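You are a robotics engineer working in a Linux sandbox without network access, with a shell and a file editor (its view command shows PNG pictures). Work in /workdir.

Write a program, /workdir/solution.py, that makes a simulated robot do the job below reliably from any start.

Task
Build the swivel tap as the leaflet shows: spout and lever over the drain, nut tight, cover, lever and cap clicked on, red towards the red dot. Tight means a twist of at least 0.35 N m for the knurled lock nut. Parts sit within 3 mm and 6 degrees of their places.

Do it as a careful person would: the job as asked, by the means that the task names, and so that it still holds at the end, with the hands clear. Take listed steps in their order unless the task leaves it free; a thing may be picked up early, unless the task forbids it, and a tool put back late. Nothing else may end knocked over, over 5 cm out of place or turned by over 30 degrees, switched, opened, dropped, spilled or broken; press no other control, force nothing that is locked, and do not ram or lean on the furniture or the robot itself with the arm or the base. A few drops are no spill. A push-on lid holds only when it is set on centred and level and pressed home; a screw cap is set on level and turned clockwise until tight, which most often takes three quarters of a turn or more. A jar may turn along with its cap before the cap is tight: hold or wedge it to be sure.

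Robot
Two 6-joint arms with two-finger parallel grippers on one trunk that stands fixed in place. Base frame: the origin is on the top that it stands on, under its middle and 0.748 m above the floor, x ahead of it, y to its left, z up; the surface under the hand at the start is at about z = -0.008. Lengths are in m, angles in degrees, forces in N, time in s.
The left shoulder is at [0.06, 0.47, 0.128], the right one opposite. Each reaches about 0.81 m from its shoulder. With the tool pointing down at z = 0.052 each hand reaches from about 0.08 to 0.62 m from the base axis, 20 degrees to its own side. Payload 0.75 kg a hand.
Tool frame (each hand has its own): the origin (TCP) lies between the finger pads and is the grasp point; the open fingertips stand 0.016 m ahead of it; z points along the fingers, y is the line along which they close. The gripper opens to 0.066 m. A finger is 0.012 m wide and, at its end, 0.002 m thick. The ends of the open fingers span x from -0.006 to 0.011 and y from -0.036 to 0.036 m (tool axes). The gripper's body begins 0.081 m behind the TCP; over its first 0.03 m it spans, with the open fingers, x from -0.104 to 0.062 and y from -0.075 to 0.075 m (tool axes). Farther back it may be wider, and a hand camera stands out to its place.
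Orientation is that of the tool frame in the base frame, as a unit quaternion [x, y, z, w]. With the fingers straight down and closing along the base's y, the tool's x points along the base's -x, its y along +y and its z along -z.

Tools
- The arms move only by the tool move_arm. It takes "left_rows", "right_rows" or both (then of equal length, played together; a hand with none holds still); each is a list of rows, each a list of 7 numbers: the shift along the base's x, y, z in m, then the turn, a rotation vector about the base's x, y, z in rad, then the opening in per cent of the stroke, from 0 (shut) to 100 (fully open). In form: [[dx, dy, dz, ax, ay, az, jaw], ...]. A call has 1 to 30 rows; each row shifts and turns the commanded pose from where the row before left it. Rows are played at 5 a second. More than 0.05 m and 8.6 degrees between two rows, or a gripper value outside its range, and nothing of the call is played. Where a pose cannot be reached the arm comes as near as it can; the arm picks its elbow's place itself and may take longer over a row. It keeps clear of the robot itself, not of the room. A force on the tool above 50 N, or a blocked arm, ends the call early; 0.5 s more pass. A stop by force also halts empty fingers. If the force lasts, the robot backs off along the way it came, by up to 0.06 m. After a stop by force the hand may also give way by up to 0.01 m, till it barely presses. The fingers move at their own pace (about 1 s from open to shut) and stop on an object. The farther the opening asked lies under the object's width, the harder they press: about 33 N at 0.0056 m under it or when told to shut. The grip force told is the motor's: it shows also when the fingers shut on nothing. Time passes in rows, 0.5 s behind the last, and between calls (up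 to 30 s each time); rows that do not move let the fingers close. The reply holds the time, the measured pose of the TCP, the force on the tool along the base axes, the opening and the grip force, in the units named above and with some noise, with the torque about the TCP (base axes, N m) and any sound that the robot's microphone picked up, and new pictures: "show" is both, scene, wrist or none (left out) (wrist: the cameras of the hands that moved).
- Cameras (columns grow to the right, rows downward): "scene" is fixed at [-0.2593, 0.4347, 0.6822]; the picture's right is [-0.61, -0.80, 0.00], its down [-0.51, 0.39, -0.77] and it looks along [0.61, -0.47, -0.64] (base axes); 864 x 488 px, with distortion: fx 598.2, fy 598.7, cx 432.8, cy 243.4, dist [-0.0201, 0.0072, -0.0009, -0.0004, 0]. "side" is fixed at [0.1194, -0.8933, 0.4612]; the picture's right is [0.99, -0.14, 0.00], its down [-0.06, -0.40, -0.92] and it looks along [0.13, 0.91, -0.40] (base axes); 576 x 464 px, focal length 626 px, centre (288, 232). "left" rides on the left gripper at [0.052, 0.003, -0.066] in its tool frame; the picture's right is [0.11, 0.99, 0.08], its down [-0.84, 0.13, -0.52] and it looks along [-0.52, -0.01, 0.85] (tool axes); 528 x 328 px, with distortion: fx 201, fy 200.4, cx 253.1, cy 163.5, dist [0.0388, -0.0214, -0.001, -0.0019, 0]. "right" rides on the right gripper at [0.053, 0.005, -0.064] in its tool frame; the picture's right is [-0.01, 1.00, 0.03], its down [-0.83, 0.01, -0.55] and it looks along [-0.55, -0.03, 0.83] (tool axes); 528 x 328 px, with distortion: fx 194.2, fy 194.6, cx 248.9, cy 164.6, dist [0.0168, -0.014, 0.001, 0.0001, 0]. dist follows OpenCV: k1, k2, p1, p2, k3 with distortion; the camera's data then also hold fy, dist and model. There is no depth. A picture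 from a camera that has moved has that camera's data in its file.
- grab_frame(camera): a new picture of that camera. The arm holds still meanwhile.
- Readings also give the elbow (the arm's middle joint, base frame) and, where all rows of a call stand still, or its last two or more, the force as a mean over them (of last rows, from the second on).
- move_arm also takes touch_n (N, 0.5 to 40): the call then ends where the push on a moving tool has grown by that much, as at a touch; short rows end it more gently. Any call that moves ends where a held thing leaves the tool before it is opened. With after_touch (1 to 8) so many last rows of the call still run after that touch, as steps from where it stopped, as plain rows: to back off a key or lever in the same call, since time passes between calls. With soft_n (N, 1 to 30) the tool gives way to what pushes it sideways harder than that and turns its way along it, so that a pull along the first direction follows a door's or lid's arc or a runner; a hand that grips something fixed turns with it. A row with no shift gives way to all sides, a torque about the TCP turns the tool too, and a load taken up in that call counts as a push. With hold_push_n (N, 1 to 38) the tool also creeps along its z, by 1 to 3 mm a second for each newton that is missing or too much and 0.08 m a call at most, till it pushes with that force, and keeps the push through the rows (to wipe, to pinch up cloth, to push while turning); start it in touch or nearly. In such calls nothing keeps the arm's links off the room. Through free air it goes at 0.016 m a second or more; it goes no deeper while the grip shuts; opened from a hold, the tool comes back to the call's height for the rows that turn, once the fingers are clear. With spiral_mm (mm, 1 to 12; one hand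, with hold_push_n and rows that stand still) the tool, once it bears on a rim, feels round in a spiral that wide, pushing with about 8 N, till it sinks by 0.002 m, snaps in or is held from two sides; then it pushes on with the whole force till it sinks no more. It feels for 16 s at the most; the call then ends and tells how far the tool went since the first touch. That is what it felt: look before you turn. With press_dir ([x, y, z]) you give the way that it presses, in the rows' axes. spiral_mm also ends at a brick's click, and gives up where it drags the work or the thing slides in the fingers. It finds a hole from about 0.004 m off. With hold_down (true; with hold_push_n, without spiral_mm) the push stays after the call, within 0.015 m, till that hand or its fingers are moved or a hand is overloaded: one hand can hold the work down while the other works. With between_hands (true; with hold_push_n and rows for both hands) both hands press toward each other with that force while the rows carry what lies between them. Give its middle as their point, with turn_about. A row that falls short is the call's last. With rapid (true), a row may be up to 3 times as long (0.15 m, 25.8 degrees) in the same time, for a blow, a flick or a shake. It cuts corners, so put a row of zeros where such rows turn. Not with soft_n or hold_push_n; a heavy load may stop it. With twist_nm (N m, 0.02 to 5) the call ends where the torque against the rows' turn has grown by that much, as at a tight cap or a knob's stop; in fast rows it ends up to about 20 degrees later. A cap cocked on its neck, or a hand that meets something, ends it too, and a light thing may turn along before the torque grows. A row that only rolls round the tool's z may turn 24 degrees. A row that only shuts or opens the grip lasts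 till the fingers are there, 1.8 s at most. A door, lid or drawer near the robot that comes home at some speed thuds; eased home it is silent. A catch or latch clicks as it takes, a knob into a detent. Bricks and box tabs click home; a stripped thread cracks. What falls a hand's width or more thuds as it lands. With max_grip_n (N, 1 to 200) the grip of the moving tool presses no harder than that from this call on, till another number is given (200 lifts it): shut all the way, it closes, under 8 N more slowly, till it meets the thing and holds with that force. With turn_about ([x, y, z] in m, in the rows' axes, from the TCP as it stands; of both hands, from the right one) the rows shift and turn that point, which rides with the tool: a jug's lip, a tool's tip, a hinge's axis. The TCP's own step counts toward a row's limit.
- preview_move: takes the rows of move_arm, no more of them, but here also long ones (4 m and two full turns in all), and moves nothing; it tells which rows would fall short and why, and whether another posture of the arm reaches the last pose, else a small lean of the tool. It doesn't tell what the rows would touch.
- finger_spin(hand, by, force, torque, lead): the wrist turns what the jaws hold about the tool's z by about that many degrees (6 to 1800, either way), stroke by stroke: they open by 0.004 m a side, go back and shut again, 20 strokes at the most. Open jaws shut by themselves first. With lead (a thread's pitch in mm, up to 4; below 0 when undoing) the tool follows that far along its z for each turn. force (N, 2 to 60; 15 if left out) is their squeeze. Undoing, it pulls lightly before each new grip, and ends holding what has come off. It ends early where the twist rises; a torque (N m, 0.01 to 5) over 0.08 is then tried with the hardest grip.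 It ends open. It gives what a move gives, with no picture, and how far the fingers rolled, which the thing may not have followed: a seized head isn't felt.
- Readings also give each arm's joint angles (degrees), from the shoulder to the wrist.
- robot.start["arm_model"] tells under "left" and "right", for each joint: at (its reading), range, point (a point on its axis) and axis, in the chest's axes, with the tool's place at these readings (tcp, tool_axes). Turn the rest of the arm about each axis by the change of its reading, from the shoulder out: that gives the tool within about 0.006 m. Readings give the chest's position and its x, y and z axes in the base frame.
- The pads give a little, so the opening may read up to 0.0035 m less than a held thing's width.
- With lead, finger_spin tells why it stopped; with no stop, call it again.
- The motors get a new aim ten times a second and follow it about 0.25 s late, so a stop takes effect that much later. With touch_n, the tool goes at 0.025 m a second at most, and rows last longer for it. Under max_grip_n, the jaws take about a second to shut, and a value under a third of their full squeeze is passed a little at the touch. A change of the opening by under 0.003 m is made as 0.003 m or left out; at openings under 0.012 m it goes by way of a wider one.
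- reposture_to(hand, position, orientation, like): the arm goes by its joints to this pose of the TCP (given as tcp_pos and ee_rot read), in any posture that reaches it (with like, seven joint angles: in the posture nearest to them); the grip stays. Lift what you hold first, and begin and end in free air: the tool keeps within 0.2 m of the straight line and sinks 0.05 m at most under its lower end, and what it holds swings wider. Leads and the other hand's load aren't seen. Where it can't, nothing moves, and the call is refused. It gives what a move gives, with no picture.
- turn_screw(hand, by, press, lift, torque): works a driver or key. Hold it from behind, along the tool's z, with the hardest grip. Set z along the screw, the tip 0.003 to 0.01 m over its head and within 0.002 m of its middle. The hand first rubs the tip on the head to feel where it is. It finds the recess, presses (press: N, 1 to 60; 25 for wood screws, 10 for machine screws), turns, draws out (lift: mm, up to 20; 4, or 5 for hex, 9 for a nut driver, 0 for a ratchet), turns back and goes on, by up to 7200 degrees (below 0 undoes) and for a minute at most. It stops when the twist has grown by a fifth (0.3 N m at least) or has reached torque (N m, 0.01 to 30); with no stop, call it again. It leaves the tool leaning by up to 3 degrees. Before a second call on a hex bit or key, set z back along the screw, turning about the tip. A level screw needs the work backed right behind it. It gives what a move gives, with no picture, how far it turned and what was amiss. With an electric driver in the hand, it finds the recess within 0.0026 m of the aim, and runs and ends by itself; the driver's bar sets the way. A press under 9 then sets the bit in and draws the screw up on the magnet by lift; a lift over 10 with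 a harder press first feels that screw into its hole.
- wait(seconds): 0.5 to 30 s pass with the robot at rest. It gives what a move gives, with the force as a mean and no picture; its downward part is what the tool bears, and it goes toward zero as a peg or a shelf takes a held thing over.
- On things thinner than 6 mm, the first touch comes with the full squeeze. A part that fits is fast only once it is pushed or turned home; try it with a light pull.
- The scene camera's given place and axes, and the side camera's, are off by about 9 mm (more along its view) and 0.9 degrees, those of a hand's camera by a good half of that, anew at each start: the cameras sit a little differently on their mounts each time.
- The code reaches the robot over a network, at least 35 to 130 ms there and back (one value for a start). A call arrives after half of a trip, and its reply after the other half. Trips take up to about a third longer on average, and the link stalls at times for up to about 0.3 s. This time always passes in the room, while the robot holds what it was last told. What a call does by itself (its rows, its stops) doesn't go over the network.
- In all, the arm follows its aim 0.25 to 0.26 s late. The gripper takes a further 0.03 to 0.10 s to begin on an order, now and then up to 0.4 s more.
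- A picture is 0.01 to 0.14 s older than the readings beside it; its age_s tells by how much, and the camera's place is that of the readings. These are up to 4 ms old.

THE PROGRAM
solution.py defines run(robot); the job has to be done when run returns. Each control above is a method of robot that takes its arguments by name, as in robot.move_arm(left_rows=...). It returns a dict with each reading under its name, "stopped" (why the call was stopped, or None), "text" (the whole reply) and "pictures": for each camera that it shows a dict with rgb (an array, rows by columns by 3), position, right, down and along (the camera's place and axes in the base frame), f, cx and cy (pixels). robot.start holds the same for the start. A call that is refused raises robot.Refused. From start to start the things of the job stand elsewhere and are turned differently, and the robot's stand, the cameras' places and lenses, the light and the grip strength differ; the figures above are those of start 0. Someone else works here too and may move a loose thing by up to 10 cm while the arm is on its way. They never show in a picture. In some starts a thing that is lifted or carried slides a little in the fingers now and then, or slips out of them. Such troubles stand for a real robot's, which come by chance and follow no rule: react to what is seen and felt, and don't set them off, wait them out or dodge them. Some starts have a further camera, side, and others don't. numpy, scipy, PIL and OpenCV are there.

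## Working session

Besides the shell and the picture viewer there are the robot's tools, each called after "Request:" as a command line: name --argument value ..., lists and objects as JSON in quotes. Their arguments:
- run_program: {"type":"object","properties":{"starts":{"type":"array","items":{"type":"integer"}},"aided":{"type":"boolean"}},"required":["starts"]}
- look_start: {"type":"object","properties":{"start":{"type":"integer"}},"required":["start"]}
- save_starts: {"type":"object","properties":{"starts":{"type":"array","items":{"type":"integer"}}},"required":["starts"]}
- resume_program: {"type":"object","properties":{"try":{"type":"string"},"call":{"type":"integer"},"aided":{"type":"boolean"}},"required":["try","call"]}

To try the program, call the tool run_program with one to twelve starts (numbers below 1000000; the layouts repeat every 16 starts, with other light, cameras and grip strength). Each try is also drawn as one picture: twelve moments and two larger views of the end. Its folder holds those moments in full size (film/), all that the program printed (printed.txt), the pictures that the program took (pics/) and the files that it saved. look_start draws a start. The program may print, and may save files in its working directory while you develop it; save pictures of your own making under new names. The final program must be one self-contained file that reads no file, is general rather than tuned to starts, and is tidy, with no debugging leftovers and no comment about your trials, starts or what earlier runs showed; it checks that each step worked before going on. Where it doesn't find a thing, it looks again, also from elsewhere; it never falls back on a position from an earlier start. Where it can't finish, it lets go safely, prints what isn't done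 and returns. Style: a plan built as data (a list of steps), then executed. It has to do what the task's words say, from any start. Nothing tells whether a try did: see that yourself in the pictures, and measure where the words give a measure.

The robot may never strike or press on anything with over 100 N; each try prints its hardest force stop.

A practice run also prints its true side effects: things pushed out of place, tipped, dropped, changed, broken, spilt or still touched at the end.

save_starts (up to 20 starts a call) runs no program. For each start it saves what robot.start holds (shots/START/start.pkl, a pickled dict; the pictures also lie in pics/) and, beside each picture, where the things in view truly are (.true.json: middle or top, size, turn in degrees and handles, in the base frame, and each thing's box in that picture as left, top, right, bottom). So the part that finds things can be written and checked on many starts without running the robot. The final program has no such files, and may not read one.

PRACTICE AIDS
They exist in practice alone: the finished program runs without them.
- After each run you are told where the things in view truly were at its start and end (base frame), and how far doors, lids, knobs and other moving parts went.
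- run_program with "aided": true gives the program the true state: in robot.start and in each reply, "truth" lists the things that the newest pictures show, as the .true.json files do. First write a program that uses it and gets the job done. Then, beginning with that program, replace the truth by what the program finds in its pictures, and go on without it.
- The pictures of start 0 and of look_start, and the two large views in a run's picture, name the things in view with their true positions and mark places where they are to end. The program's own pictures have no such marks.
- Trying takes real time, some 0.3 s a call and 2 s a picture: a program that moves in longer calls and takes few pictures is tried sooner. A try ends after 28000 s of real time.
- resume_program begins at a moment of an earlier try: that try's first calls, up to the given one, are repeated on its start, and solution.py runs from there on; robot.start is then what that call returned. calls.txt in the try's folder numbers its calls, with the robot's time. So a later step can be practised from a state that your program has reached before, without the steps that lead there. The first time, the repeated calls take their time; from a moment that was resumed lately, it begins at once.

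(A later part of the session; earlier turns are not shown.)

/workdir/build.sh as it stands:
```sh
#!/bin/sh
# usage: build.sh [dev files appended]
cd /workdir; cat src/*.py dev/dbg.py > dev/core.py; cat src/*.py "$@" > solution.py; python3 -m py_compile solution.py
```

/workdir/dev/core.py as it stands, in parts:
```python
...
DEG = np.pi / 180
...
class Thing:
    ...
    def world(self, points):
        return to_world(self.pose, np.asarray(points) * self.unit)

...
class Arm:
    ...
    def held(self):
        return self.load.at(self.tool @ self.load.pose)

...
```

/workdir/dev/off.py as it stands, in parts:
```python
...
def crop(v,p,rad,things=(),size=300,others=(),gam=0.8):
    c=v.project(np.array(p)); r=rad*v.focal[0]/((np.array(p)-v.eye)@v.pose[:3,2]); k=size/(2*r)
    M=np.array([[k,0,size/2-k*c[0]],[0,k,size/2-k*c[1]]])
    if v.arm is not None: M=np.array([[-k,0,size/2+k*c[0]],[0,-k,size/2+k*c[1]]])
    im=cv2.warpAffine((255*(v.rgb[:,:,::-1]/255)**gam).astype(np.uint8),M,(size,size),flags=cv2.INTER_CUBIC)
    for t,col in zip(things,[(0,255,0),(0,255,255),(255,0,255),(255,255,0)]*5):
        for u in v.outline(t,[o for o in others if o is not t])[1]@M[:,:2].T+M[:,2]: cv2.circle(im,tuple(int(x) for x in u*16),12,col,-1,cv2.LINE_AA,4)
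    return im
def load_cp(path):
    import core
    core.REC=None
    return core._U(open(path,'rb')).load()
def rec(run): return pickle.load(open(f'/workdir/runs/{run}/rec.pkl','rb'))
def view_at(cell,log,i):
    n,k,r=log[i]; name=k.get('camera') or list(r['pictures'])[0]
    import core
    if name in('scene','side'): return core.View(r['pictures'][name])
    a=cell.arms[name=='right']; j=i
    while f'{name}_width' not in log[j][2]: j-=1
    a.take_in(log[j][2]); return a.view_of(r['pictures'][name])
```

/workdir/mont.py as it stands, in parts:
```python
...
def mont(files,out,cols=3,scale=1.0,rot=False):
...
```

```bash
cd /workdir && cat dev/dbg.py dev/aid.py dev/e7.py dev/e8.py dev/e9.py dev/off.py; cat mont.py; ls runs
```

```text
import pickle, time, os
np.set_printoptions(precision=4,suppress=True,linewidth=200)
REC=None
class Rec:
    """records every call"""
    def __init__(s,robot):
        global REC; REC=s
        s._r=robot; s.start=robot.start; s.Refused=robot.Refused; s.log=[('start',{},robot.start)]; s.truth=robot.start.get('truth') or []; s.n0=0
    def __getattr__(s,n):
        def f(**k):
            r=getattr(s._r,n)(**k); s.log.append((n,k,r))
            if r.get('truth'): s.truth=r['truth']
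            e=' | '.join(l for l in r['text'].split('\n') if not l.startswith(('left_','right_','chest','time_s','taken')) and 'joints allow' not in l and 'mean' not in l)
            if e: print(f'   [{s.count()}]>>',e[:400])
            return r
        return f
    def count(s): return s.n0+len(s.log)-1
    def save(s): pickle.dump(s.log,open('rec.pkl','wb'))
OFFS={'chrome spout':54.2,'tap lever':31.6,'tap cartridge':1.8}
def true_pose(t,unit):
    R=about_z((t['yaw']+90)*DEG); p=np.array(t['centre'])+R[:,0]*OFFS.get(t['name'],0)*unit; p[2]=t['foot_top_z'][0]
    return frame(p,R)
SHAPES={'slide ring':RING,'chrome spout':SPOUT,'tap cartridge':CARTRIDGE,'knurled lock nut':NUT,'dome cover':COVER,'tap lever':LEVER,'index cap':CAP}
def true_things(truth,unit): return [Thing(SHAPES[t['name']],true_pose(t,unit),unit) for t in truth if t['name'] in SHAPES]
def six(g): return '[%.1f %.1f %.1f | %.1f %.1f %.1f]'%tuple(g/spread(1,1))
def truth_of(thing):
    L=[t for t in (REC.truth if REC else []) if SHAPES.get(t['name']) is thing.shape]
    if not L: return ''
    t=min(L,key=lambda t:length(true_pose(t,thing.unit)[:3,3]-thing.position)); P=true_pose(t,thing.unit)
    return 'true-est %s yaw %.0f tilt %s'%(np.round((P[:3,3]-thing.position)/MM),wrap(heading(P)-heading(thing.pose))/DEG*thing.shape.keyed,t['tilt'])
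def trace(*a):
    o=[]
    for i,x in enumerate(a):
        if isinstance(x,Fit): o.append(f'{six(gap(a[i-1].pose,x.thing.pose))} {x.share:.2f}/{x.shown} lean {lean(x.thing.pose)/DEG:.1f} {truth_of(x.thing)}')
        elif isinstance(x,Thing): o.append(x.shape.name)
        elif isinstance(x,Arm): o.append(f'{x.name[0]} w{x.width*1000:.1f} g{x.squeeze:.0f} F{np.round(x.force)}')
        elif isinstance(x,np.ndarray) and x.shape==(6,): o.append(six(x))
        elif isinstance(x,float): o.append('%.3g'%x)
        else: o.append(str(x))
    print(f'[{REC.count() if REC else 0}]',*o)
class _P(pickle.Pickler):
    def persistent_id(s,o):
        if isinstance(o,Rec): return 'REC'
        if isinstance(o,(Shape,type)):
            for k,v in globals().items():
                if v is o and (isinstance(o,Shape) or o.__module__==Shape.__module__): return k
class _U(pickle.Unpickler):
    def persistent_load(s,k): return globals()[k]
def checkpoint(cell,*more):
    keep=cell.views,cell.fixed; cell.views=cell.fixed=[]; cell.result=None
    _P(open(f'cp_{REC.count()}.pkl','wb')).dump((cell,more,REC.count(),list(REC.start['pictures']))); cell.views,cell.fixed=keep
    print('checkpoint',REC.count(),*more)
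def restore():
    import base64,io,zlib
    cell,more,REC.n0,names=_U(io.BytesIO(zlib.decompress(base64.b64decode(STATE)))).load(); REC.start=dict(REC.start,pictures=dict.fromkeys(names)); return cell,more
STATE=None
SEATS=[(RING,36,102.5),(SPOUT,44,102.5),(RING,84,102.5),(CARTRIDGE,74,102.5),(NUT,96,134),(COVER,92,134),(LEVER,120,134),(CAP,142,148)]
def begin(r):
    if STATE: c,(i,)=restore(); return c,i
    c=Cell(r); c.survey(); u=c.plate.unit; T={}
    for e in r.log:
        for t in e[2].get('truth') or []: T[(t['name'],tuple(np.round(t['centre'][:2],2)))]=t
    c.loose=true_things(T.values(),u); lev=c.plate.position[2]-PLATE_THICKNESS*u
    for t in c.loose: t.pose[2,3]=lev
    c.table=Table(c.views,lev,c.things); print(len(c.loose),c.plate.position,u)
    for t in c.loose:
        f=fit_edges(c.views,t,spread((5,5,1),(.1,.1,3)),(4,3,2,1.5),[o for o in c.things if o is not t]); trace('init',t,f); t.pose=f.thing.pose
    return c,0
def truly(c,msg=''):
    REC.grab_frame(camera='scene'); u=c.plate.unit
    for t in REC.truth:
        if t['name'] in SHAPES:
            P=true_pose(t,u)
            if length(P[:2,3]-c.plate.position[:2])<.03 and (msg or P[2,3]>.06 and 'ring' not in t['name']): print('   TRUE',t['name'],(P[:3,3]/MM).round(1),'z',round(c.plate.local(P[:3,3])[2],1),'yaw',round(wrap(heading(P)-heading(c.plate.pose))/DEG),'tilt',t['tilt'])
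_measure=measure
def measure(cell,view,part):
    f=fit_edges([view],part,FLAT,(8,6,4,2.5,1.5))
    if f.share<.4:
        REC.grab_frame(camera='scene'); P=min([t for t in true_things(REC.truth,part.unit) if t.shape is part.shape],key=lambda t:length(t.position-part.position)).pose
        P[2,3]=cell.table.level; part.pose=P; print('MOVED'); raise KeyError
    _measure(cell,view,part)
def observe(c,o,p,d=0.19,out=48):
    g=raised(viewpoint(o,p,hand_axes(o,p,0,out*DEG),d),-0.03)
    o.follow(o.sweep(o.joints,o.joints_for(g@frame((0,0,-0.04))),0.03)); o.move(g)
def snap(o,p,name,rad=0.04,size=360):
    v=o.look(); c=v.project(np.array(p)); r=rad*v.focal[0]/((np.array(p)-v.eye)@v.pose[:3,2]); k=size/(2*r)
    M=np.array([[-k,0,size/2+k*c[0]],[0,-k,size/2+k*c[1]]]) if v.pose[2,1]>0 else np.array([[k,0,size/2-k*c[0]],[0,k,size/2-k*c[1]]])
    cv2.imwrite(f'snap_{REC.count():03d}_{name}.png',cv2.warpAffine((255*(v.rgb[:,:,::-1]/255)**.7).astype(np.uint8),M,(size,size),flags=cv2.INTER_CUBIC)); return v
SEATS=[(RING,36,102.5),(SPOUT,44,102.5),(RING,84,102.5),(CARTRIDGE,70,102.5),(NUT,92,130),(COVER,92,130),(LEVER,117,130),(CAP,139,145)]
def begin(r):
    if STATE: c,(i,)=restore(); return c,i
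    c=Cell(r); c.survey(); u=c.plate.unit; T={}
    for e in r.log:
        for t in e[2].get('truth') or []: T[(t['name'],tuple(np.round(t['centre'][:2],2)))]=t
    c.loose=true_things(T.values(),u); lev=c.plate.position[2]-PLATE_THICKNESS*u
    for t in c.loose: t.pose[2,3]=lev
    c.table=Table(c.views,lev,c.things); print(len(c.loose),c.plate.position,u)
    for t in c.loose:
        f=fit_edges(c.views,t,spread((5,5,1),(.1,.1,3)),(4,3,2,1.5),[o for o in c.things if o is not t]); trace('init',t,f); t.pose=f.thing.pose
    return c,0
def truly(c,msg=''):
    REC.grab_frame(camera='scene'); u=c.plate.unit
    for t in REC.truth:
        if t['name'] in SHAPES:
            P=true_pose(t,u)
            if length(P[:2,3]-c.plate.position[:2])<.03: print('   TRUE',t['name'],(P[:3,3]/MM).round(1),'z',round(c.plate.local(P[:3,3])[2],1),'yaw',round(wrap(heading(P)-heading(c.plate.pose))/DEG),'tilt',t['tilt'])
_measure=measure
def measure(cell,view,part):
    f=fit_edges([view],part,FLAT,(8,6,4,2.5,1.5))
    if f.share<.4:
        REC.grab_frame(camera='scene'); P=min([t for t in true_things(REC.truth,part.unit) if t.shape is part.shape],key=lambda t:length(t.position-part.position)).pose
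        P[2,3]=cell.table.level; part.pose=P; print('MOVED'); raise KeyError
    _measure(cell,view,part)
def run(robot):
    r=Rec(robot)
    try:
        c,i0=begin(r); u=c.plate.unit
        for i,(sh,z,top) in list(enumerate(SEATS))[i0:5]:
            checkpoint(c,i)
            part=[t for t in c.loose if t.shape is sh][0]
            for k in range(3):
                leg,direct=next_leg(c,part,raised(c.plate.pose,z*u),(top-z+14)*u); arm=leg.arm
                print('==',sh.name,arm.name,leg.cost,direct)
                try: pick(c,part,leg); break
                except KeyError: pass
            seat=leg.goal
            c.travel(arm,raised(seat,(top-z+14)*u)@inverse(arm.load.pose))
            v=arm.look(); sight_tap(c,arm,v); check_load(c,arm,v)
            arm.settle(raised(seat,(top-z+4)*u),spread((.6,.6,2),1),arm.load.pose); trace('over',gap(arm.held.pose,seat),arm)
            checkpoint(c,i)
            lower(arm,seat,4,25,3*DEG)
            v=arm.look(); sight_tap(c,arm,v); check_load(c,arm,v)
            if sh is NUT: checkpoint(c,i); truly(c); break
            arm.set_jaw(opening_for(part)); c.built.append(part.at(leg.goal)); arm.load=None
            arm.move(raised(arm.tool,(top-z+20)*u)); arm.set_jaw(STROKE); v=arm.look()
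            trace('after',c.built[-1],fit_edges([v],c.built[-1],spread(2,2),others=[c.plate]))
    finally: r.save()
def run(robot):
    r=Rec(robot)
    try:
        c,i=begin(r); u=c.plate.unit; arm=c.arms[0]; nut=c.built[-1]
        def st():
            r.grab_frame(camera='scene'); T=[t for t in r.truth if 'nut' in t['name']]
            return [(t['yaw'],t['centre'][2],t['tilt']) for t in T]
        for stroke in range(3):
            q=arm.joints.copy(); q[5]=-165*DEG; arm.follow(arm.sweep(arm.joints,q,0.03))
            g=frame(nut.world([0,0,2-stroke])+UP*0.016,about_z(heading(arm.tool)+np.pi)@DOWN); arm.settle(g,spread(.6,.5))
            arm.set_jaw(0,max_grip_n=200); trace('shut',gap(arm.tool,g),arm,st()); done=False
            for k in range(11):
                P=[g@frame(axes=about_z((30*k+5*j+5)*DEG)) for j in range(6)]; J=arm.jacobian(np.eye(4))
                aims=[arm.joints_for(p)-3*J[2]/STIFFNESS+FRICTION*[0,0,0,0,0,1] for p in P]
                try: arm.aim_through(aims+aims[-1:]*3,twist_nm=0.6)
                except Blocked as e: print(e); done=True
                trace(gap(arm.tool,P[-1]),arm,float(arm.torque[2]),st() if k%3==0 or done else '')
                if done: break
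            if not done: arm.ease()
            arm.set_jaw(0.06)
            if done: break
        checkpoint(c,i); truly(c)
    finally: r.save()
ENTRY={COVER:111.5,LEVER:134,CAP:148}
def run(robot):
    r=Rec(robot)
    try:
        c,i0=begin(r); u=c.plate.unit
        if i0==4:
            c.built[-1].pose=raised(c.plate.pose,96.3*u); a=c.arms[0]; a.move(raised(a.tool,0.06)); a.set_jaw(STROKE); i0=5; c.park(a); truly(c)
        for i,(sh,z,top) in list(enumerate(SEATS))[i0:6]:
            checkpoint(c,i)
            part=[t for t in c.loose if t.shape is sh][0]
            for k in range(3):
                leg,direct=next_leg(c,part,raised(c.plate.pose,z*u),(top-z+14)*u); arm=leg.arm
                print('==',sh.name,arm.name,leg.cost,direct)
                try: pick(c,part,leg); break
                except KeyError: pass
            seat=leg.goal
            c.travel(arm,raised(seat,(top-z+14)*u)@inverse(arm.load.pose))
            v=arm.look(); sight_tap(c,arm,v); check_load(c,arm,v); e=(ENTRY[sh]-z)*u
            arm.settle(raised(seat,(top-z+8)*u),spread((.8,.8,3),1),arm.load.pose)
            arm.move(raised(seat,e+.008)@inverse(arm.load.pose),0.005)
            arm.settle(raised(seat,e+.008),spread((.6,.6,2),1),arm.load.pose); trace('over',gap(arm.held.pose,seat),arm)
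            v=arm.look(); sight_tap(c,arm,v); check_load(c,arm,v)
            checkpoint(c,i)
            lower(arm,seat,e,25,25,3*DEG*sh.keyed)
            v=arm.look(); sight_tap(c,arm,v); check_load(c,arm,v)
            arm.set_jaw(opening_for(part)); c.built.append(arm.held); arm.load=None
            arm.move(raised(arm.tool,(top-z+20)*u)); arm.set_jaw(STROKE); v=arm.look()
            trace('after',c.built[-1],fit_edges([v],c.built[-1],spread(2,2),others=[c.plate])); truly(c)
        checkpoint(c,i+1)
    finally: r.save()
import sys,pickle,glob,json,numpy as np,cv2
sys.path.insert(0,'/workdir'); sys.path.insert(0,'/workdir/dev')
from mont import mont
from scipy.spatial.transform import Rotation as Rot
np.set_printoptions(precision=4,suppress=True,linewidth=200)
def pics(run):
    f=glob.glob(f'/workdir/runs/{run}*/log.pkl')[0]
    return [e[1] for e in pickle.load(open(f,'rb')) if e[0]=='pic']
def bgr(p): return np.ascontiguousarray(p['rgb'][:,:,::-1])
def KD(p): return np.array([[p['f'],0,p['cx']],[0,p.get('fy',p['f']),p['cy']],[0,0,1]]),np.array(p.get('dist',np.zeros(5)),float)
def pose(p): return np.array([p['right'],p['down'],p['along']]).T,np.array(p['position'])
class End(Exception): pass
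class Replay:
    class Refused(Exception): pass
    def __init__(s,run): s.log=pickle.load(open(glob.glob(f'/workdir/runs/{run}/rec.pkl')[0],'rb')); s.start=s.log[0][2]; s.i=0
    def __getattr__(s,n):
        def f(**k):
            s.i+=1
            if s.i>=len(s.log) or s.log[s.i][0]!=n: raise End(f'diverged at {s.i}')
            return s.log[s.i][2]
        return f
def closeups(run):
    from core import View
    pp,unit,o=pickle.load(open(f'/workdir/runs/{run}/close.pkl','rb')); out=[]
    for n,P,d in o:
        v=View.__new__(View); vars(v).update(d); out.append((n,P,v))
    return pp,unit,out
def crop(v,p,rad,things=(),size=300,others=(),gam=0.8):
    c=v.project(np.array(p)); r=rad*v.focal[0]/((np.array(p)-v.eye)@v.pose[:3,2]); k=size/(2*r)
    M=np.array([[k,0,size/2-k*c[0]],[0,k,size/2-k*c[1]]])
    if v.arm is not None: M=np.array([[-k,0,size/2+k*c[0]],[0,-k,size/2+k*c[1]]])
    im=cv2.warpAffine((255*(v.rgb[:,:,::-1]/255)**gam).astype(np.uint8),M,(size,size),flags=cv2.INTER_CUBIC)
    for t,col in zip(things,[(0,255,0),(0,255,255),(255,0,255),(255,255,0)]*5):
        for u in v.outline(t,[o for o in others if o is not t])[1]@M[:,:2].T+M[:,2]: cv2.circle(im,tuple(int(x) for x in u*16),12,col,-1,cv2.LINE_AA,4)
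    return im
def load_cp(path):
    import core
    core.REC=None
    return core._U(open(path,'rb')).load()
def rec(run): return pickle.load(open(f'/workdir/runs/{run}/rec.pkl','rb'))
def view_at(cell,log,i):
    n,k,r=log[i]; name=k.get('camera') or list(r['pictures'])[0]
    import core
    if name in('scene','side'): return core.View(r['pictures'][name])
    a=cell.arms[name=='right']; j=i
    while f'{name}_width' not in log[j][2]: j-=1
    a.take_in(log[j][2]); return a.view_of(r['pictures'][name])
import sys, cv2, numpy as np
def mont(files,out,cols=3,scale=1.0,rot=False):
    ims=[cv2.imread(f) if isinstance(f,str) else f for f in files]
    if rot: ims=[cv2.rotate(i,cv2.ROTATE_180) for i in ims]
    ims=[cv2.resize(i,None,fx=scale,fy=scale,interpolation=cv2.INTER_CUBIC if scale>1 else cv2.INTER_AREA) for i in ims]
    for f,i in zip(files,ims):
        if isinstance(f,str): cv2.putText(i,f.split('/')[-1][:-4],(3,12),0,0.45,(0,255,255),1)
    h=max(i.shape[0] for i in ims); w=max(i.shape[1] for i in ims)
    rows=(len(ims)+cols-1)//cols
    M=np.zeros((rows*h,cols*w,3),np.uint8)
    for k,i in enumerate(ims): M[k//cols*h:k//cols*h+i.shape[0],k%cols*w:k%cols*w+i.shape[1]]=i
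    cv2.imwrite(out,M)
if __name__=='__main__':
    mont(sys.argv[4:],'/workdir/pics/m.png',int(sys.argv[1]),float(sys.argv[2]),sys.argv[3]=='r')
002_start0
003_start0
005_start0
006_start0
006_start5
007_start0
008_start0
009_start11
009_start14
010_start10
011_start10
012_start10
013_start10
014_start10
015_start10
016_start10
017_start10
018_start10
```

View /workdir/start0/pics/000_scene.png

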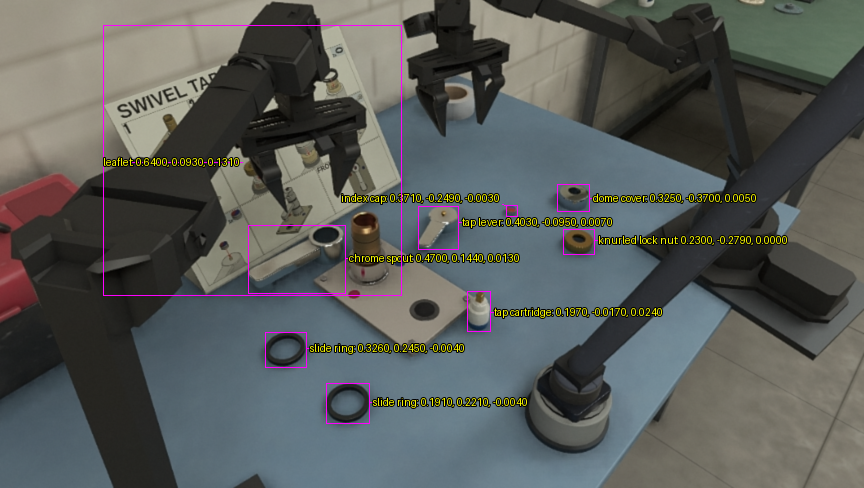

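```bash
cd /workdir && ls runs/011_start10 runs/018_start10 | head -60; grep -v '^   \[' runs/011_start10/printed.txt | cut -c1-150 | sed -n 10,150p
```

```text
runs/011_start10:
calls.txt
cp_107.pkl
cp_126.pkl
cp_149.pkl
cp_171.pkl
cp_186.pkl
cp_201.pkl
cp_222.pkl
cp_239.pkl
cp_259.pkl
cp_67.pkl
cp_82.pkl
film
film.png
pics
printed.txt
rec.pkl
solution.py

runs/018_start10:
calls.txt
cp_369.pkl
cp_402.pkl
film
film.png
pics
printed.txt
rec.pkl
solution.py
checkpoint 67 0
== slide ring left 1.3854002947729152 True
[69] measure slide ring [1.4 -0.2 0.2 | 0.0 -0.0 0.0] 0.91/183 lean 0.1 true-est [ 1. -2.  0.] yaw -0 tilt 0
[71] measure slide ring [-0.0 -0.1 -0.1 | -0.1 -0.0 -0.0] 0.92/181 lean 0.1 true-est [ 1. -2.  0.] yaw -0 tilt 0
[74] pick gap [-0.2 1.0 -0.7 | 0.2 0.1 -0.0]
[75] closed l w47.7 g30 F[ 1. -3.  0.]
[77] load slide ring [-0.0 0.4 0.5 | 0.3 0.2 -0.2] 0.91/163 lean 0.0 true-est [  2.  -3. -27.] yaw -0 tilt 0
[80] tap plate [0.1 0.0 0.2 | 0.0 -0.1 0.0] 0.88/266 lean 0.1 
[80] load slide ring [0.0 -0.0 0.2 | -0.4 0.0 0.1] 0.90/162 lean 0.4 true-est [-143.  181. -119.] yaw -0 tilt 0
[82] over [0.2 0.1 -66.0 | 0.0 -0.2 0.1] l w47.7 g31 F[-3.  7. -3.]
checkpoint 82 0
[83] down 0 0 [-1.7 1.0 -63.9 | 0.4 0.2 -0.1] l w47.7 g31 F[ 2. -0.  1.]
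[84] down 1.13 0 [-1.8 1.1 -63.4 | 0.4 0.4 -0.1] l w47.7 g30 F[-0.  3.  7.]
[85] down 3.27 1 [-1.7 1.3 -63.5 | 0.5 0.3 0.1] l w47.7 g31 F[ 2.  1. 10.]
[86] down 5.69 2 [0.7 0.2 -51.4 | -0.4 -0.4 0.6] l w47.7 g31 F[-1.  2.  0.]
[87] down 0.821 0 [-0.3 0.4 -45.1 | -0.2 0.1 -0.0] l w47.7 g31 F[ 4. -8.  0.]
[88] down 0 0 [-0.6 0.5 -43.7 | 0.0 0.0 0.3] l w47.7 g31 F[ 2. -4.  2.]
[89] down 1.6 1 [0.7 -0.4 -37.0 | -0.0 -0.1 -0.1] l w47.7 g31 F[ 0. -0. -1.]
[90] down 0 0 [-0.3 0.5 -34.9 | 0.1 0.1 -0.0] l w47.7 g31 F[-1.  1.  3.]
[91] down 1.18 0 [-0.5 0.5 -31.4 | 0.1 0.1 -0.0] l w47.7 g31 F[-0.  2.  2.]
[92] down 1.48 0 [-0.7 0.3 -27.5 | 0.1 0.1 0.1] l w47.7 g31 F[0. 2. 3.]
[93] down 1.53 0 [-0.7 0.2 -23.5 | 0.1 0.1 0.0] l w47.7 g31 F[0. 1. 2.]
[94] down 1.53 0 [-0.5 0.3 -20.1 | 0.1 0.1 -0.0] l w47.7 g31 F[0. 0. 2.]
[95] down 1.89 0 [-0.4 0.1 -14.3 | 0.1 0.2 0.1] l w47.7 g31 F[-1.  1.  0.]
[96] down 0.808 0 [-0.0 0.3 -8.7 | -0.1 -0.2 0.0] l w47.7 g31 F[-0.  0.  0.]
[97] down 0 0 [-0.2 0.3 -7.2 | -0.1 -0.1 0.0] l w47.7 g31 F[0. 0. 1.]
[98] down 1.5 0 [-0.5 0.2 -3.0 | -0.1 0.0 0.1] l w47.7 g31 F[-1.  2.  1.]
[99] down 1.42 0 [-0.8 0.2 -1.1 | -0.1 0.0 0.1] l w47.7 g31 F[-0.  2.  3.]
[100] down 2.68 0 [-0.7 0.3 0.1 | 0.0 0.2 -0.1] l w47.7 g31 F[ 2. -4. 10.]
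[101] down 4.35 1 [-0.6 0.3 0.1 | 0.0 0.2 0.1] l w47.7 g31 F[ 0. -1. 14.]
[103] tap plate [0.2 0.5 0.3 | -0.1 -0.0 0.0] 0.94/240 lean 0.1 
[103] load slide ring [-0.1 -0.0 -1.1 | -2.7 0.1 0.4] 0.84/86 lean 2.6 true-est [-143.  184.  -41.] yaw -0 tilt 0
[107] after slide ring [-0.1 -0.1 -2.7 | 2.7 0.3 -0.0] 0.79/95 lean 2.7 true-est [-143.  184.  -39.] yaw -0 tilt 0
checkpoint 107 1
== spout left 1.2934021160207623 True
[110] measure spout [-0.7 -0.7 -0.0 | -0.1 -0.1 -0.3] 0.83/171 lean 0.1 true-est [ 2. -2.  1.] yaw -0 tilt 0
[112] measure spout [-0.1 -0.0 0.1 | -0.1 0.0 -0.0] 0.80/171 lean 0.1 true-est [ 2. -2.  1.] yaw -0 tilt 0
[116] pick gap [0.6 -0.6 0.2 | 0.1 -0.1 0.0]
[117] closed l w48.3 g31 F[-1.  0.  0.]
[119] load spout [0.1 -0.4 0.6 | -0.3 -0.1 -0.8] 0.74/136 lean 0.8 true-est [  4.  -4. -16.] yaw 1 tilt 0
[121] tap plate [-0.0 -0.4 0.2 | -0.1 0.0 -0.0] 0.85/163 lean 0.1 
[121] load spout [-0.1 0.0 -0.0 | -0.0 0.1 0.2] 0.78/135 lean 0.1 true-est [ 140.  156. -119.] yaw 10 tilt 0
[126] over [-0.3 -0.2 -56.8 | -0.2 0.0 -0.1] l w48.3 g31 F[-1.  3. -3.]
checkpoint 126 1
[127] down 0 0 [-0.5 1.2 -54.3 | 0.3 0.2 0.2] l w48.3 g31 F[ 4. -7.  2.]
[128] down 0.925 0 [-0.6 1.2 -54.4 | 0.4 0.3 0.1] l w48.3 g31 F[ 1. -1.  7.]
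[129] down 3.39 1 [-0.6 1.3 -54.5 | 0.7 0.4 0.1] l w48.3 g31 F[ 3. -4. 10.]
[130] down 5.85 2 [-0.6 1.3 -54.5 | 0.4 0.1 0.5] l w48.3 g31 F[-2.  4.  6.]
[131] down 8.2 3 [0.8 -1.4 -43.4 | -0.8 -0.4 0.3] l w48.3 g31 F[ 2. -4.  8.]
[132] down 3.96 0 [0.6 0.2 -37.4 | -0.2 -0.2 0.0] l w48.3 g31 F[ 2. -6. -1.]
[133] down 2.79 0 [0.3 0.8 -32.5 | 0.2 -0.0 -0.0] l w48.3 g31 F[ 2. -3. -2.]
[134] down 2.2 0 [0.2 0.3 -27.1 | 0.1 -0.0 0.0] l w48.3 g31 F[0. 0. 0.]
[135] down 1.41 0 [0.3 0.2 -26.8 | 0.1 -0.0 -0.0] l w48.3 g31 F[ 1. -2. 10.]
[136] down 3.63 1 [0.8 -0.6 -15.1 | -0.3 -0.1 0.4] l w48.3 g31 F[-2.  2. -4.]
[137] down 0 0 [0.2 0.5 -10.7 | 0.1 0.0 0.3] l w48.3 g31 F[ 1. -2. -1.]
[138] down 0 0 [0.4 0.7 -8.2 | 0.3 0.1 0.0] l w48.3 g31 F[-0.  1.  1.]
[139] down 0.851 0 [0.5 0.2 -4.6 | 0.1 0.1 0.1] l w48.3 g31 F[-1. -0. -0.]
[140] down 1.13 0 [0.3 0.1 1.2 | -0.1 -0.2 0.1] l w48.3 g31 F[-0.  0. -1.]
[141] down 0.0651 0 [0.2 0.2 1.4 | 0.0 -0.1 0.2] l w48.3 g31 F[ 1. -4.  8.]
[142] down 2.35 1 [0.3 0.3 1.2 | 0.3 0.0 0.1] l w48.3 g31 F[ 1. -2. 11.]
[143] down 4.82 2 [0.2 0.3 1.2 | 0.4 0.1 0.1] l w48.3 g31 F[-2.  4. 11.]
[145] tap plate [0.3 -0.4 -0.4 | -0.0 -0.1 -0.0] 0.77/156 lean 0.1 
[145] load spout [0.6 -0.3 0.5 | -0.4 -0.9 -0.1] 0.71/78 lean 1.1 true-est [138. 156. -49.] yaw 11 tilt 0
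[149] after spout [-0.0 -0.3 -0.3 | -1.2 -1.7 0.9] 0.76/115 lean 2.1 true-est [138. 156. -49.] yaw 10 tilt 0
checkpoint 149 2
== slide ring left 0.7186095626380381 True
[152] measure slide ring [1.3 0.2 0.6 | -0.0 -0.1 -0.0] 0.88/182 lean 0.1 true-est [ 0. -3. -0.] yaw 0 tilt 0
[154] measure slide ring [-0.1 -0.2 -0.2 | -0.0 -0.1 -0.0] 0.93/182 lean 0.1 true-est [ 1. -3. -0.] yaw 0 tilt 0
[157] pick gap [-0.5 0.7 -0.2 | 0.0 0.0 0.3]
[158] closed l w49.3 g31 F[ 2. -1. -0.]
[160] load slide ring [0.0 0.2 0.5 | 0.3 0.4 -0.2] 0.86/162 lean 0.1 true-est [ -0.  -3. -26.] yaw 0 tilt 0
[163] tap plate [-0.1 0.3 0.2 | 0.1 -0.1 -0.0] 0.89/166 lean 0.1 
[163] load slide ring [-0.0 -0.1 0.2 | -0.3 -0.1 0.0] 0.92/162 lean 0.5 true-est [-141.  183. -118.] yaw 0 tilt 0
[171] over [-0.4 -0.3 -21.5 | -0.0 0.2 -0.1] l w49.3 g31 F[-2.  4. -1.]
checkpoint 171 2
[172] down 0 0 [0.1 1.4 -18.4 | 0.3 -0.1 0.2] l w49.3 g31 F[-0. -0.  2.]
[173] down 0.562 0 [-0.0 0.7 -15.6 | 0.2 -0.0 0.2] l w49.3 g30 F[ 2. -2.  2.]
[174] down 1.26 0 [1.0 -0.3 -9.1 | -0.2 -0.2 -0.1] l w49.3 g31 F[-2.  3.  0.]
[175] down 0 0 [-0.0 0.9 -6.9 | 0.2 -0.0 0.0] l w49.3 g31 F[-0. -1.  3.]
[176] down 1.03 0 [0.0 1.1 -6.5 | 0.5 0.1 0.0] l w49.3 g31 F[ 1. -4. 10.]
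[177] down 3.21 1 [0.1 1.2 -5.6 | 0.3 0.2 0.0] l w49.3 g31 F[ 1. -2. 11.]
[178] down 5.09 2 [-0.8 -0.0 0.5 | -0.0 -0.2 0.7] l w49.3 g31 F[ 2. -4.  9.]
[179] down 3.8 0 [-0.8 -0.0 0.5 | 0.4 -0.0 0.0] l w49.3 g30 F[ 3. -5. 10.]
[180] down 6.21 1 [-0.8 0.1 0.5 | 0.4 0.2 0.0] l w49.3 g31 F[ 2. -0. 16.]
[182] tap plate [0.3 0.5 0.4 | 0.3 -0.2 -0.0] 0.85/169 lean 0.3 
[182] load slide ring [0.1 -0.1 -0.0 | -1.9 0.4 -0.0] 0.80/86 lean 2.3 true-est [-143.  184.  -86.] yaw 0 tilt 0
[186] after slide ring [-0.1 -0.2 -0.9 | -0.2 -0.9 -0.0] 0.86/124 lean 1.0 true-est [-143.  184.  -86.] yaw 0 tilt 0
checkpoint 186 3
== cartridge right 4.417432763588567 True
[190] measure cartridge [1.3 -0.3 -0.0 | 0.6 0.2 -0.5] 0.80/181 lean 0.5 true-est [-1. -1.  1.] yaw -1 tilt 0
[192] measure cartridge [0.3 0.2 -0.6 | 0.4 0.1 0.1] 0.76/180 lean 0.4 true-est [-1. -1.  1.] yaw -1 tilt 0
[193] pick gap [-0.2 0.6 0.3 | 0.6 0.1 0.2]
[194] closed r w18.2 g31 F[-0.  5. -1.]
[196] load cartridge [0.0 -0.5 -0.3 | -0.6 -0.0 -0.3] 0.71/126 lean 0.6 true-est [-2. -0.  1.] yaw -1 tilt 0
[199] tap plate [0.1 -0.1 1.3 | -0.3 -0.2 0.3] 0.93/138 lean 0.4 
[199] load cartridge [0.2 1.0 -0.3 | 1.1 -0.4 1.6] 0.69/124 lean 1.2 true-est [ 1. -3.  1.] yaw -3 tilt 0
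[201] over [0.5 -0.2 -33.3 | -0.1 0.0 0.3] r w18.2 g31 F[-5. -8. -4.]
checkpoint 201 3
[202] down 0 0 [0.4 -0.3 -28.6 | -0.1 0.0 0.0] r w18.2 g30 F[5. 9. 2.]
[203] down 0 0 [-0.6 -1.2 -27.4 | -0.3 0.1 0.1] r w18.2 g31 F[5. 8. 6.]
[204] down 1.66 1 [-0.5 -0.7 -26.9 | -0.6 0.3 0.0] r w18.2 g31 F[2. 4. 2.]
[205] down 3.79 2 [-0.8 -0.7 -24.2 | -0.4 0.3 0.7] r w18.2 g30 F[-2. -5.  2.]
[206] down 4.56 0 [-0.9 -0.7 -23.3 | -0.6 0.3 0.1] r w18.2 g31 F[ 4.  7. 12.]
[207] down 6.43 1 [-1.1 -0.5 -21.2 | -0.2 0.4 -0.1] r w18.2 g31 F[-1. -3.  7.]
[208] down 7.54 0 [-1.1 -0.4 -18.2 | -0.3 0.1 0.1] r w18.2 g31 F[-0. -0.  8.]
[209] down 8.14 0 [-1.0 -0.1 -15.3 | -0.3 0.1 0.1] r w18.2 g31 F[ 3.  6. 12.]
[210] down 8.8 0 [-1.0 -0.1 -11.5 | -0.3 0.1 0.1] r w18.2 g31 F[ 4.  6. 13.]
[211] down 8.92 0 [-1.1 -0.3 -8.5 | -0.5 0.2 0.2] r w18.2 g31 F[1. 1. 8.]
[212] down 9.55 0 [-1.2 -0.2 -8.5 | -0.3 0.2 0.2] r w18.2 g31 F[-2. -5. 11.]
[213] down 11.9 1 [-1.2 0.1 -8.4 | -0.5 0.2 -0.0] r w18.2 g32 F[ 4.  6. 18.]
[214] down 14.3 2 [-1.4 0.7 -8.0 | -0.2 -0.0 1.1] r w18.2 g31 F[ 3.  4. 18.]
[215] down 16.5 3 [-0.4 1.3 -1.0 | 0.3 0.1 0.4] r w18.2 g31 F[ 1.  0. 15.]
[216] down 14.7 0 [-0.4 1.0 -0.9 | -0.1 0.2 0.1] r w18.2 g31 F[ 4.  8. 16.]
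[218] tap plate [0.7 -0.5 0.2 | 0.2 -0.5 0.1] 0.92/142 lean 0.5 
[218] load cartridge [0.0 0.7 3.5 | -0.1 0.4 -6.1] 0.77/99 lean 0.4 true-est [ 0. -3. -1.] yaw 4 tilt 0
[222] after cartridge [-0.2 0.7 3.4 | -0.4 0.5 -1.5] 0.79/151 lean 0.7 true-est [ 1. -3. -0.] yaw -1 tilt 0
checkpoint 222 4
== lock nut right 3.1890375787777314 True
[225] measure lock nut [1.7 -0.0 1.5 | 0.1 0.1 0.0] 0.91/129 lean 0.2 true-est [-2. -2. -0.] yaw -0 tilt 0
[227] measure lock nut [0.3 0.4 -0.7 | 0.1 0.1 0.1] 0.82/128 lean 0.2 true-est [-2. -2.  0.] yaw -0 tilt 0
[230] pick gap [0.6 -0.3 -0.3 | -0.1 -0.1 -0.1]
[231] closed r w42.6 g31 F[-0.  1.  1.]
[233] load lock nut [-0.2 -0.2 -0.6 | 2.8 -0.5 -1.1] 0.64/99 lean 2.9 true-est [ -1.  -2. -24.] yaw 0 tilt 0
[236] tap plate [0.5 -0.1 0.2 | 0.1 -0.4 0.2] 0.96/118 lean 0.5 
[236] load lock nut [0.4 1.3 -1.8 | 1.9 -1.0 1.7] 0.55/102 lean 2.2 true-est [-0. -4. -3.] yaw -0 tilt 6
[239] over [-0.6 0.4 -37.9 | -0.1 0.2 0.2] r w42.2 g29 F[1. 1. 0.]
checkpoint 239 4
[240] down 0 0 [-0.7 -0.4 -34.2 | -0.1 0.1 -0.0] r w42.2 g30 F[1. 3. 2.]
[241] down 0.157 0 [-0.4 0.1 -31.4 | -0.1 0.1 0.0] r w42.2 g29 F[4. 7. 2.]
[242] down 0.871 0 [-0.3 0.3 -27.1 | -0.0 0.0 0.1] r w42.2 g29 F[2. 2. 1.]
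[243] down 0.686 0 [0.7 0.6 -22.3 | 0.2 -0.2 -0.0] r w42.2 g29 F[2. 4. 2.]
[244] down 0.194 0 [-0.6 0.8 -18.6 | 0.1 0.1 0.1] r w42.2 g30 F[5. 7. 1.]
[245] down 0.415 0 [-0.2 0.9 -14.7 | 0.1 -0.0 -0.0] r w42.2 g29 F[2. 2. 2.]
[246] down 0.441 0 [-1.1 -0.4 -14.3 | -0.3 0.2 0.1] r w42.2 g30 F[2. 4. 7.]
[247] down 2.59 1 [-1.2 -0.8 -14.1 | -0.5 0.1 0.2] r w42.2 g29 F[1. 2. 8.]
[248] down 4.87 2 [-0.9 -0.5 -14.3 | -0.3 0.6 0.1] r w42.1 g29 F[-2. -4.  7.]
[249] down 7.4 3 [-1.0 -0.4 -14.4 | -0.4 0.1 0.2] r w42.1 g29 F[-2. -3.  8.]
[250] down 9.88 4 [-1.1 0.1 -14.4 | -0.0 0.4 0.2] r w42.1 g30 F[ 1. -1. 13.]
[251] down 12.3 5 [-0.9 0.2 -14.5 | -0.3 0.1 0.2] r w42.1 g29 F[-1. -2. 14.]
[252] down 14.7 6 [-1.3 1.3 -14.7 | -0.2 -0.0 0.5] r w42.1 g29 F[-0. -2. 17.]
[253] down 17.3 7 [-0.9 1.7 -14.5 | 0.2 0.1 0.2] r w42.1 g29 F[-2. -5. 17.]
```

```bash
cd /workdir && grep -n -A32 "def bear" runs/011_start10/solution.py; grep -n -A28 "^def lower" runs/011_start10/solution.py;  grep -n -A16 "^def sight_tap" runs/011_start10/solution.py; grep -v '^   \[' runs/018_start10/printed.txt | cut -c1-170 | head -24
```

```text
760:    def bear(self, goal, point, push=0.0, stir=0.0, twist=0.0):
761-        """Aims a pose that rides with the tool at goal and adds a push straight down.
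762-
763-        Meanwhile it is rubbed round in a circle of radius stir and turned to and fro by twist.
764-        """
765-        wanted, jacobian = self.joints_for(goal @ inverse(point)), self.jacobian(point)
766-        aim = (wanted + STICKING * np.tanh((wanted - self.joints) / (0.1 * DEG))
767-               - push * jacobian[2] / STIFFNESS)
768-        aims = list(np.linspace(self.joints + self.lead, aim, 3)[1:])
769-        if stir or twist:
770-            sway = np.diag(FRICTION + stir / length(jacobian[:3].T).clip(0.1)) * (stir > 0)
771-            spin = np.linalg.lstsq(jacobian, [0, 0, 0, 0, 0, twist], rcond=0.01)[0]
772-            for angle in np.arange(1, 17) * 45 * DEG:
773-                aims.append(aim + abs(np.sin(angle / 4)) ** 0.5 * (
774-                    1.5 * np.cos(angle) * sway[0] + np.sin(angle) * sway[4]) + np.sin(angle / 2) * spin)
775-        self.aim_through(aims)
776-
777-    def ease(self):
778-        """Takes the push off."""
779-        self.aim_through(np.linspace(self.joints + self.lead, self.joints, 4)[1:])
780-        self.lead = self.lead.clip(-FRICTION, FRICTION)
781-
782-    def set_jaw(self, width, **options):
783-        self.jaw = float(np.clip(100 * width / STROKE, 0, 100))
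784-        self.send(np.zeros((2, 6)), **options)
785-
786-
787-# ---------------------------------------------------------------- calibration
788-
789-OFFSET_SPREAD = np.array([1.5, 1.0, 1.5, 4.0, 4.0, 4.0]) * DEG
790-
791-
792-def whitener(covariance):
1170:def lower(arm, seat, least, most, twist=0.0):
1171-    """Leads the held part down its axis until it bears. Gives its height over the seat."""
1172-    def height():
1173-        return (arm.held.position - seat[:3, 3])[2]
1174-
1175-    push, stalls, step = 0.0, 0, 4 * MM
1176-    while True:
1177-        before = height()
1178-        near = before < 2 * MM
1179-        arm.bear(raised(seat, before - step), arm.load.pose, push,
1180-                 min(stalls * 0.6, 2.0) * MM * (not near), twist * (stalls > 1 and not near))
1181-        gained = before - height()
1182-        trace("down", push, stalls, gap(arm.held.pose, seat), arm)
1183-        stalls = stalls + 1 if gained < 0.35 * step else 0
1184-        if stalls and push >= (least if height() < 2.5 * MM else most) or height() < -15 * MM:
1185-            break
1186-        push = np.clip(push + 0.6 * (step - gained) / MM, 0, most)
1187-    arm.ease()
1188-    return height()
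1189-
1190-
1191-import pickle, time, os
1192-np.set_printoptions(precision=4,suppress=True,linewidth=200)
1193-REC=None
1194-class Rec:
1195-    """records every call"""
1196-    def __init__(s,robot):
1197-        global REC; REC=s
1198-        s._r=robot; s.start=robot.start; s.Refused=robot.Refused; s.log=[('start',{},robot.start)]; s.truth=robot.start.get('truth') or []; s.n0=0
1159:def sight_tap(cell, arm, view):
1160-    """Corrects where the arm is thought to be by where its camera sees the plate."""
1161-    others = cell.built + cell.loose + ([arm.held] if arm.load else [])
1162-    pivot = raised(cell.plate.pose, 0.1)
1163-    fit = fit_edges([view], cell.plate, spread(1.5, 0.15), (4, 2.5, 1.5), others, pivot)
1164-    trace("tap", cell.plate, fit)
1165-    if fit.share > 0.55 and fit.matched > 40:
1166-        arm.shift = arm.shift + pivot[:3, 3] - to_world(fit.thing.pose, UP * 0.1)
1167-        arm.correct(view)
1168-
1169-
1170-def lower(arm, seat, least, most, twist=0.0):
1171-    """Leads the held part down its axis until it bears. Gives its height over the seat."""
1172-    def height():
1173-        return (arm.held.position - seat[:3, 3])[2]
1174-
1175-    push, stalls, step = 0.0, 0, 4 * MM
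checkpoint 369 5
== cover right 2.232151934392746 True
[372] measure cover [2.2 0.4 -0.3 | -0.2 -0.1 -0.0] 0.62/104 lean 0.2 
[374] measure cover [0.4 0.1 0.3 | -0.1 -0.2 0.1] 0.61/104 lean 0.2 
[378] pick gap [-0.2 0.5 0.1 | -0.2 0.1 0.2]
[379] closed r w49.8 g31 F[ 1. -0.  1.]
[381] load cover [0.8 -0.8 0.4 | -2.7 -2.8 -0.1] 0.75/91 lean 4.0 
[384] tap [-2.2  1.3 -1.5] 0.597 298 0.771
[384] load cover [-0.0 0.1 -0.3 | -0.5 0.2 0.0] 0.79/91 lean 0.3 true-est [-0. -4. -2.] yaw -0 tilt 4
[401] over [0.0 0.1 -28.1 | -0.1 -0.0 -0.1] r w49.8 g31 F[ 0. -1.  0.]
[402] tap [ 1.2 -1.6  2. ] 0.669 287 0.603
[402] load cover [0.4 1.7 -1.4 | -0.9 3.4 -0.6] 0.47/92 lean 3.5 true-est [-0. -5. -1.] yaw 0 tilt 3
checkpoint 402 5
[403] down 0 0 [0.8 -1.4 -24.7 | -0.2 -0.2 -0.0] [-0. -0.] r w49.8 g31 F[ 7. 13.  2.]
[404] down 0 0 [-0.1 -0.9 -23.3 | -0.1 0.1 0.0] [-0. -0.] r w49.8 g30 F[ 5. 10.  2.]
[405] down 1 0 [0.0 -0.1 -19.6 | 0.1 0.0 -0.1] [-0. -0.] r w49.8 g31 F[ 5. 11.  1.]
[406] down 0.866 0 [-0.9 0.5 -18.5 | 0.1 0.3 0.0] [-0. -0.] r w49.8 g31 F[ 5. 10.  4.]
[407] down 1 1 [-0.2 -1.1 -19.4 | -0.5 0.3 0.0] [ 0. -0.] r w49.8 g30 F[4. 7. 2.]
[408] down 1 2 [0.5 1.1 -19.2 | 0.1 0.2 0.0] [-0.   0.4] r w49.8 g31 F[-2. -4. -0.]
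[409] down 1 3 [0.4 1.2 -21.3 | -0.1 0.2 -0.0] [-0.3 -0.4] r w49.8 g31 F[-3. -6. -1.]
[410] down 1 4 [-0.1 -1.2 -23.6 | -0.7 0.3 -0.1] [0.7 0.1] r w49.8 g31 F[2. 4. 1.]
[411] down 1 5 [-1.0 -0.2 -26.8 | -0.4 0.5 -0.0] [-0.7  0.4] r w49.8 g31 F[-0. -0.  1.]
[412] down 1 6 [0.5 -1.1 -30.1 | -0.8 0.3 -0.1] [ 0.2 -0.9] r w49.8 g31 F[-1. -0. -0.]
[413] down 1 7 [0.9 0.8 -35.4 | -0.3 0.1 -0.1] [0.5 0.9] r w49.8 g31 F[-0. -3. -0.]
```

```bash
cd /workdir && cat dev/t21.py; cat > dev/t22.py <<'E'
from off import *
from core import *
c,_,n0,_=load_cp('/workdir/runs/018_start10/cp_402.pkl'); L=rec('018_start10'); base=364
ims=[]
for k in (381,384,402):
    v=view_at(c,L,k-base); a=v.arm
    p=c.plate.world([0,0,115]) if k>381 else a.held.position
    ims.append(crop(v,p,0.06,[],450)); ims.append(crop(v,p,0.06,[a.held,c.plate,*c.built],450,others=c.things+[a.held]))
    print(a.joints/DEG,a.shift)
mont(ims[::2]+ims[1::2],'/workdir/pics/m.png',3)
E
./build.sh; cd dev; python3 t22.py
```

```text
from off import *
import core
from core import *
def grav(q,ch):
    up,fo=np.sin(q[1]+ELBOW_SET),np.sin(q[1]+q[2]); T=ch(q); z=T[:3,2]; m=np.cross(z,-UP)
    w=about_z(q[0]); fore=w@about_y(q[1]+q[2]); h=m@w[:,1]
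    return np.array([0,1.1*up+.56*fo+.1*h,fo+.15*h,m@fore[:,2],m@(fore@about_z(q[3]))[:,1],0])
def go(c,k):
  S=k.sightings; print([a.shoulder for a in c.arms])
  for mode in ('none','base','len','base flex','base len'):
    def model(x,a,q):
        o=x[5+21*(a.name=='right'):][:21]; e=o[12:18]
        T=a.chain(q+o[:6]+(e*grav(q,a.chain) if 'flex' in mode else 0))
        if 'len' in mode:
            w=about_z(q[0]); T[:3,3]+=0.0573*(e[0]*(w@about_y(q[1]+ELBOW_SET))[:,2]+e[1]*(w@about_y(q[1]+q[2]))[:,2]+e[2]*T[:3,2])
        if 'base' in mode: T[:3,3]+=o[18:]
        return T@k.mounts[a][0]@step_pose(o[6:12])
    def res(x):
        P=frame(x[:3],about_z(x[3])); t=[]
        for j,a in enumerate(c.arms):
            o=x[5+21*j:][:21]; t+=[o[:6]/OFFSET_SPREAD,k.mounts[a][1]@o[6:12],o[12:18]/(2*DEG),o[18:]/.003]
        for a,q,p,R,W in S:
            m=W@pose_step(inverse(model(x,a,q)@frame(p*x[4]*MM,R))@P); t.append(m/(1+m@m/25)**.3)
        return np.concatenate(t)
    x0=np.r_[k.plate.position,heading(k.plate.pose),k.plate.unit/MM,*[np.r_[a.offsets,np.zeros(15)] for a in c.arms]]
    r=least_squares(res,x0,x_scale=.01); x=r.x
    print(mode,'cost',round(r.cost,1),x[:5],*[(x[5+21*j:][12:17]/DEG).round(1) for j in (0,1)],*[(x[5+21*j:][18:21]/MM).round(1) for j in (0,1)])
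c=load_cp('/workdir/runs/010_start10/cp_67.pkl')[0]; L=rec('010_start10'); k=c.calibration
for i in (81,84,96,99,113,120,131,134,152,159,166,169,188,192,200,203):
    v=view_at(c,L,i); f=fit_edges([v],c.plate,spread(1.5,.1),(4,2.5,1.5)); f=fit_edges([v],f.thing,spread(10,2),(1.5,1.5)); k.add_plate(v,f)
go(c,k)
for run in ('008_start0','009_start11','009_start14'):
    c=pickle.load(open(f'/tmp/{run}.pkl','rb'))[0]; go(c,c.calibration)
[ 52.5269   9.0708 118.838  -17.031   57.7465 116.3803] [-0.0004 -0.0043 -0.0009]
[ 63.2736  49.9554  23.7049  -5.8311 101.6245  -3.9287] [-0.0004 -0.0043 -0.0009]
[63.2616 45.9526 37.0506 -5.7912 91.9524 -3.9854] [-0.0004 -0.0043 -0.0009]
```

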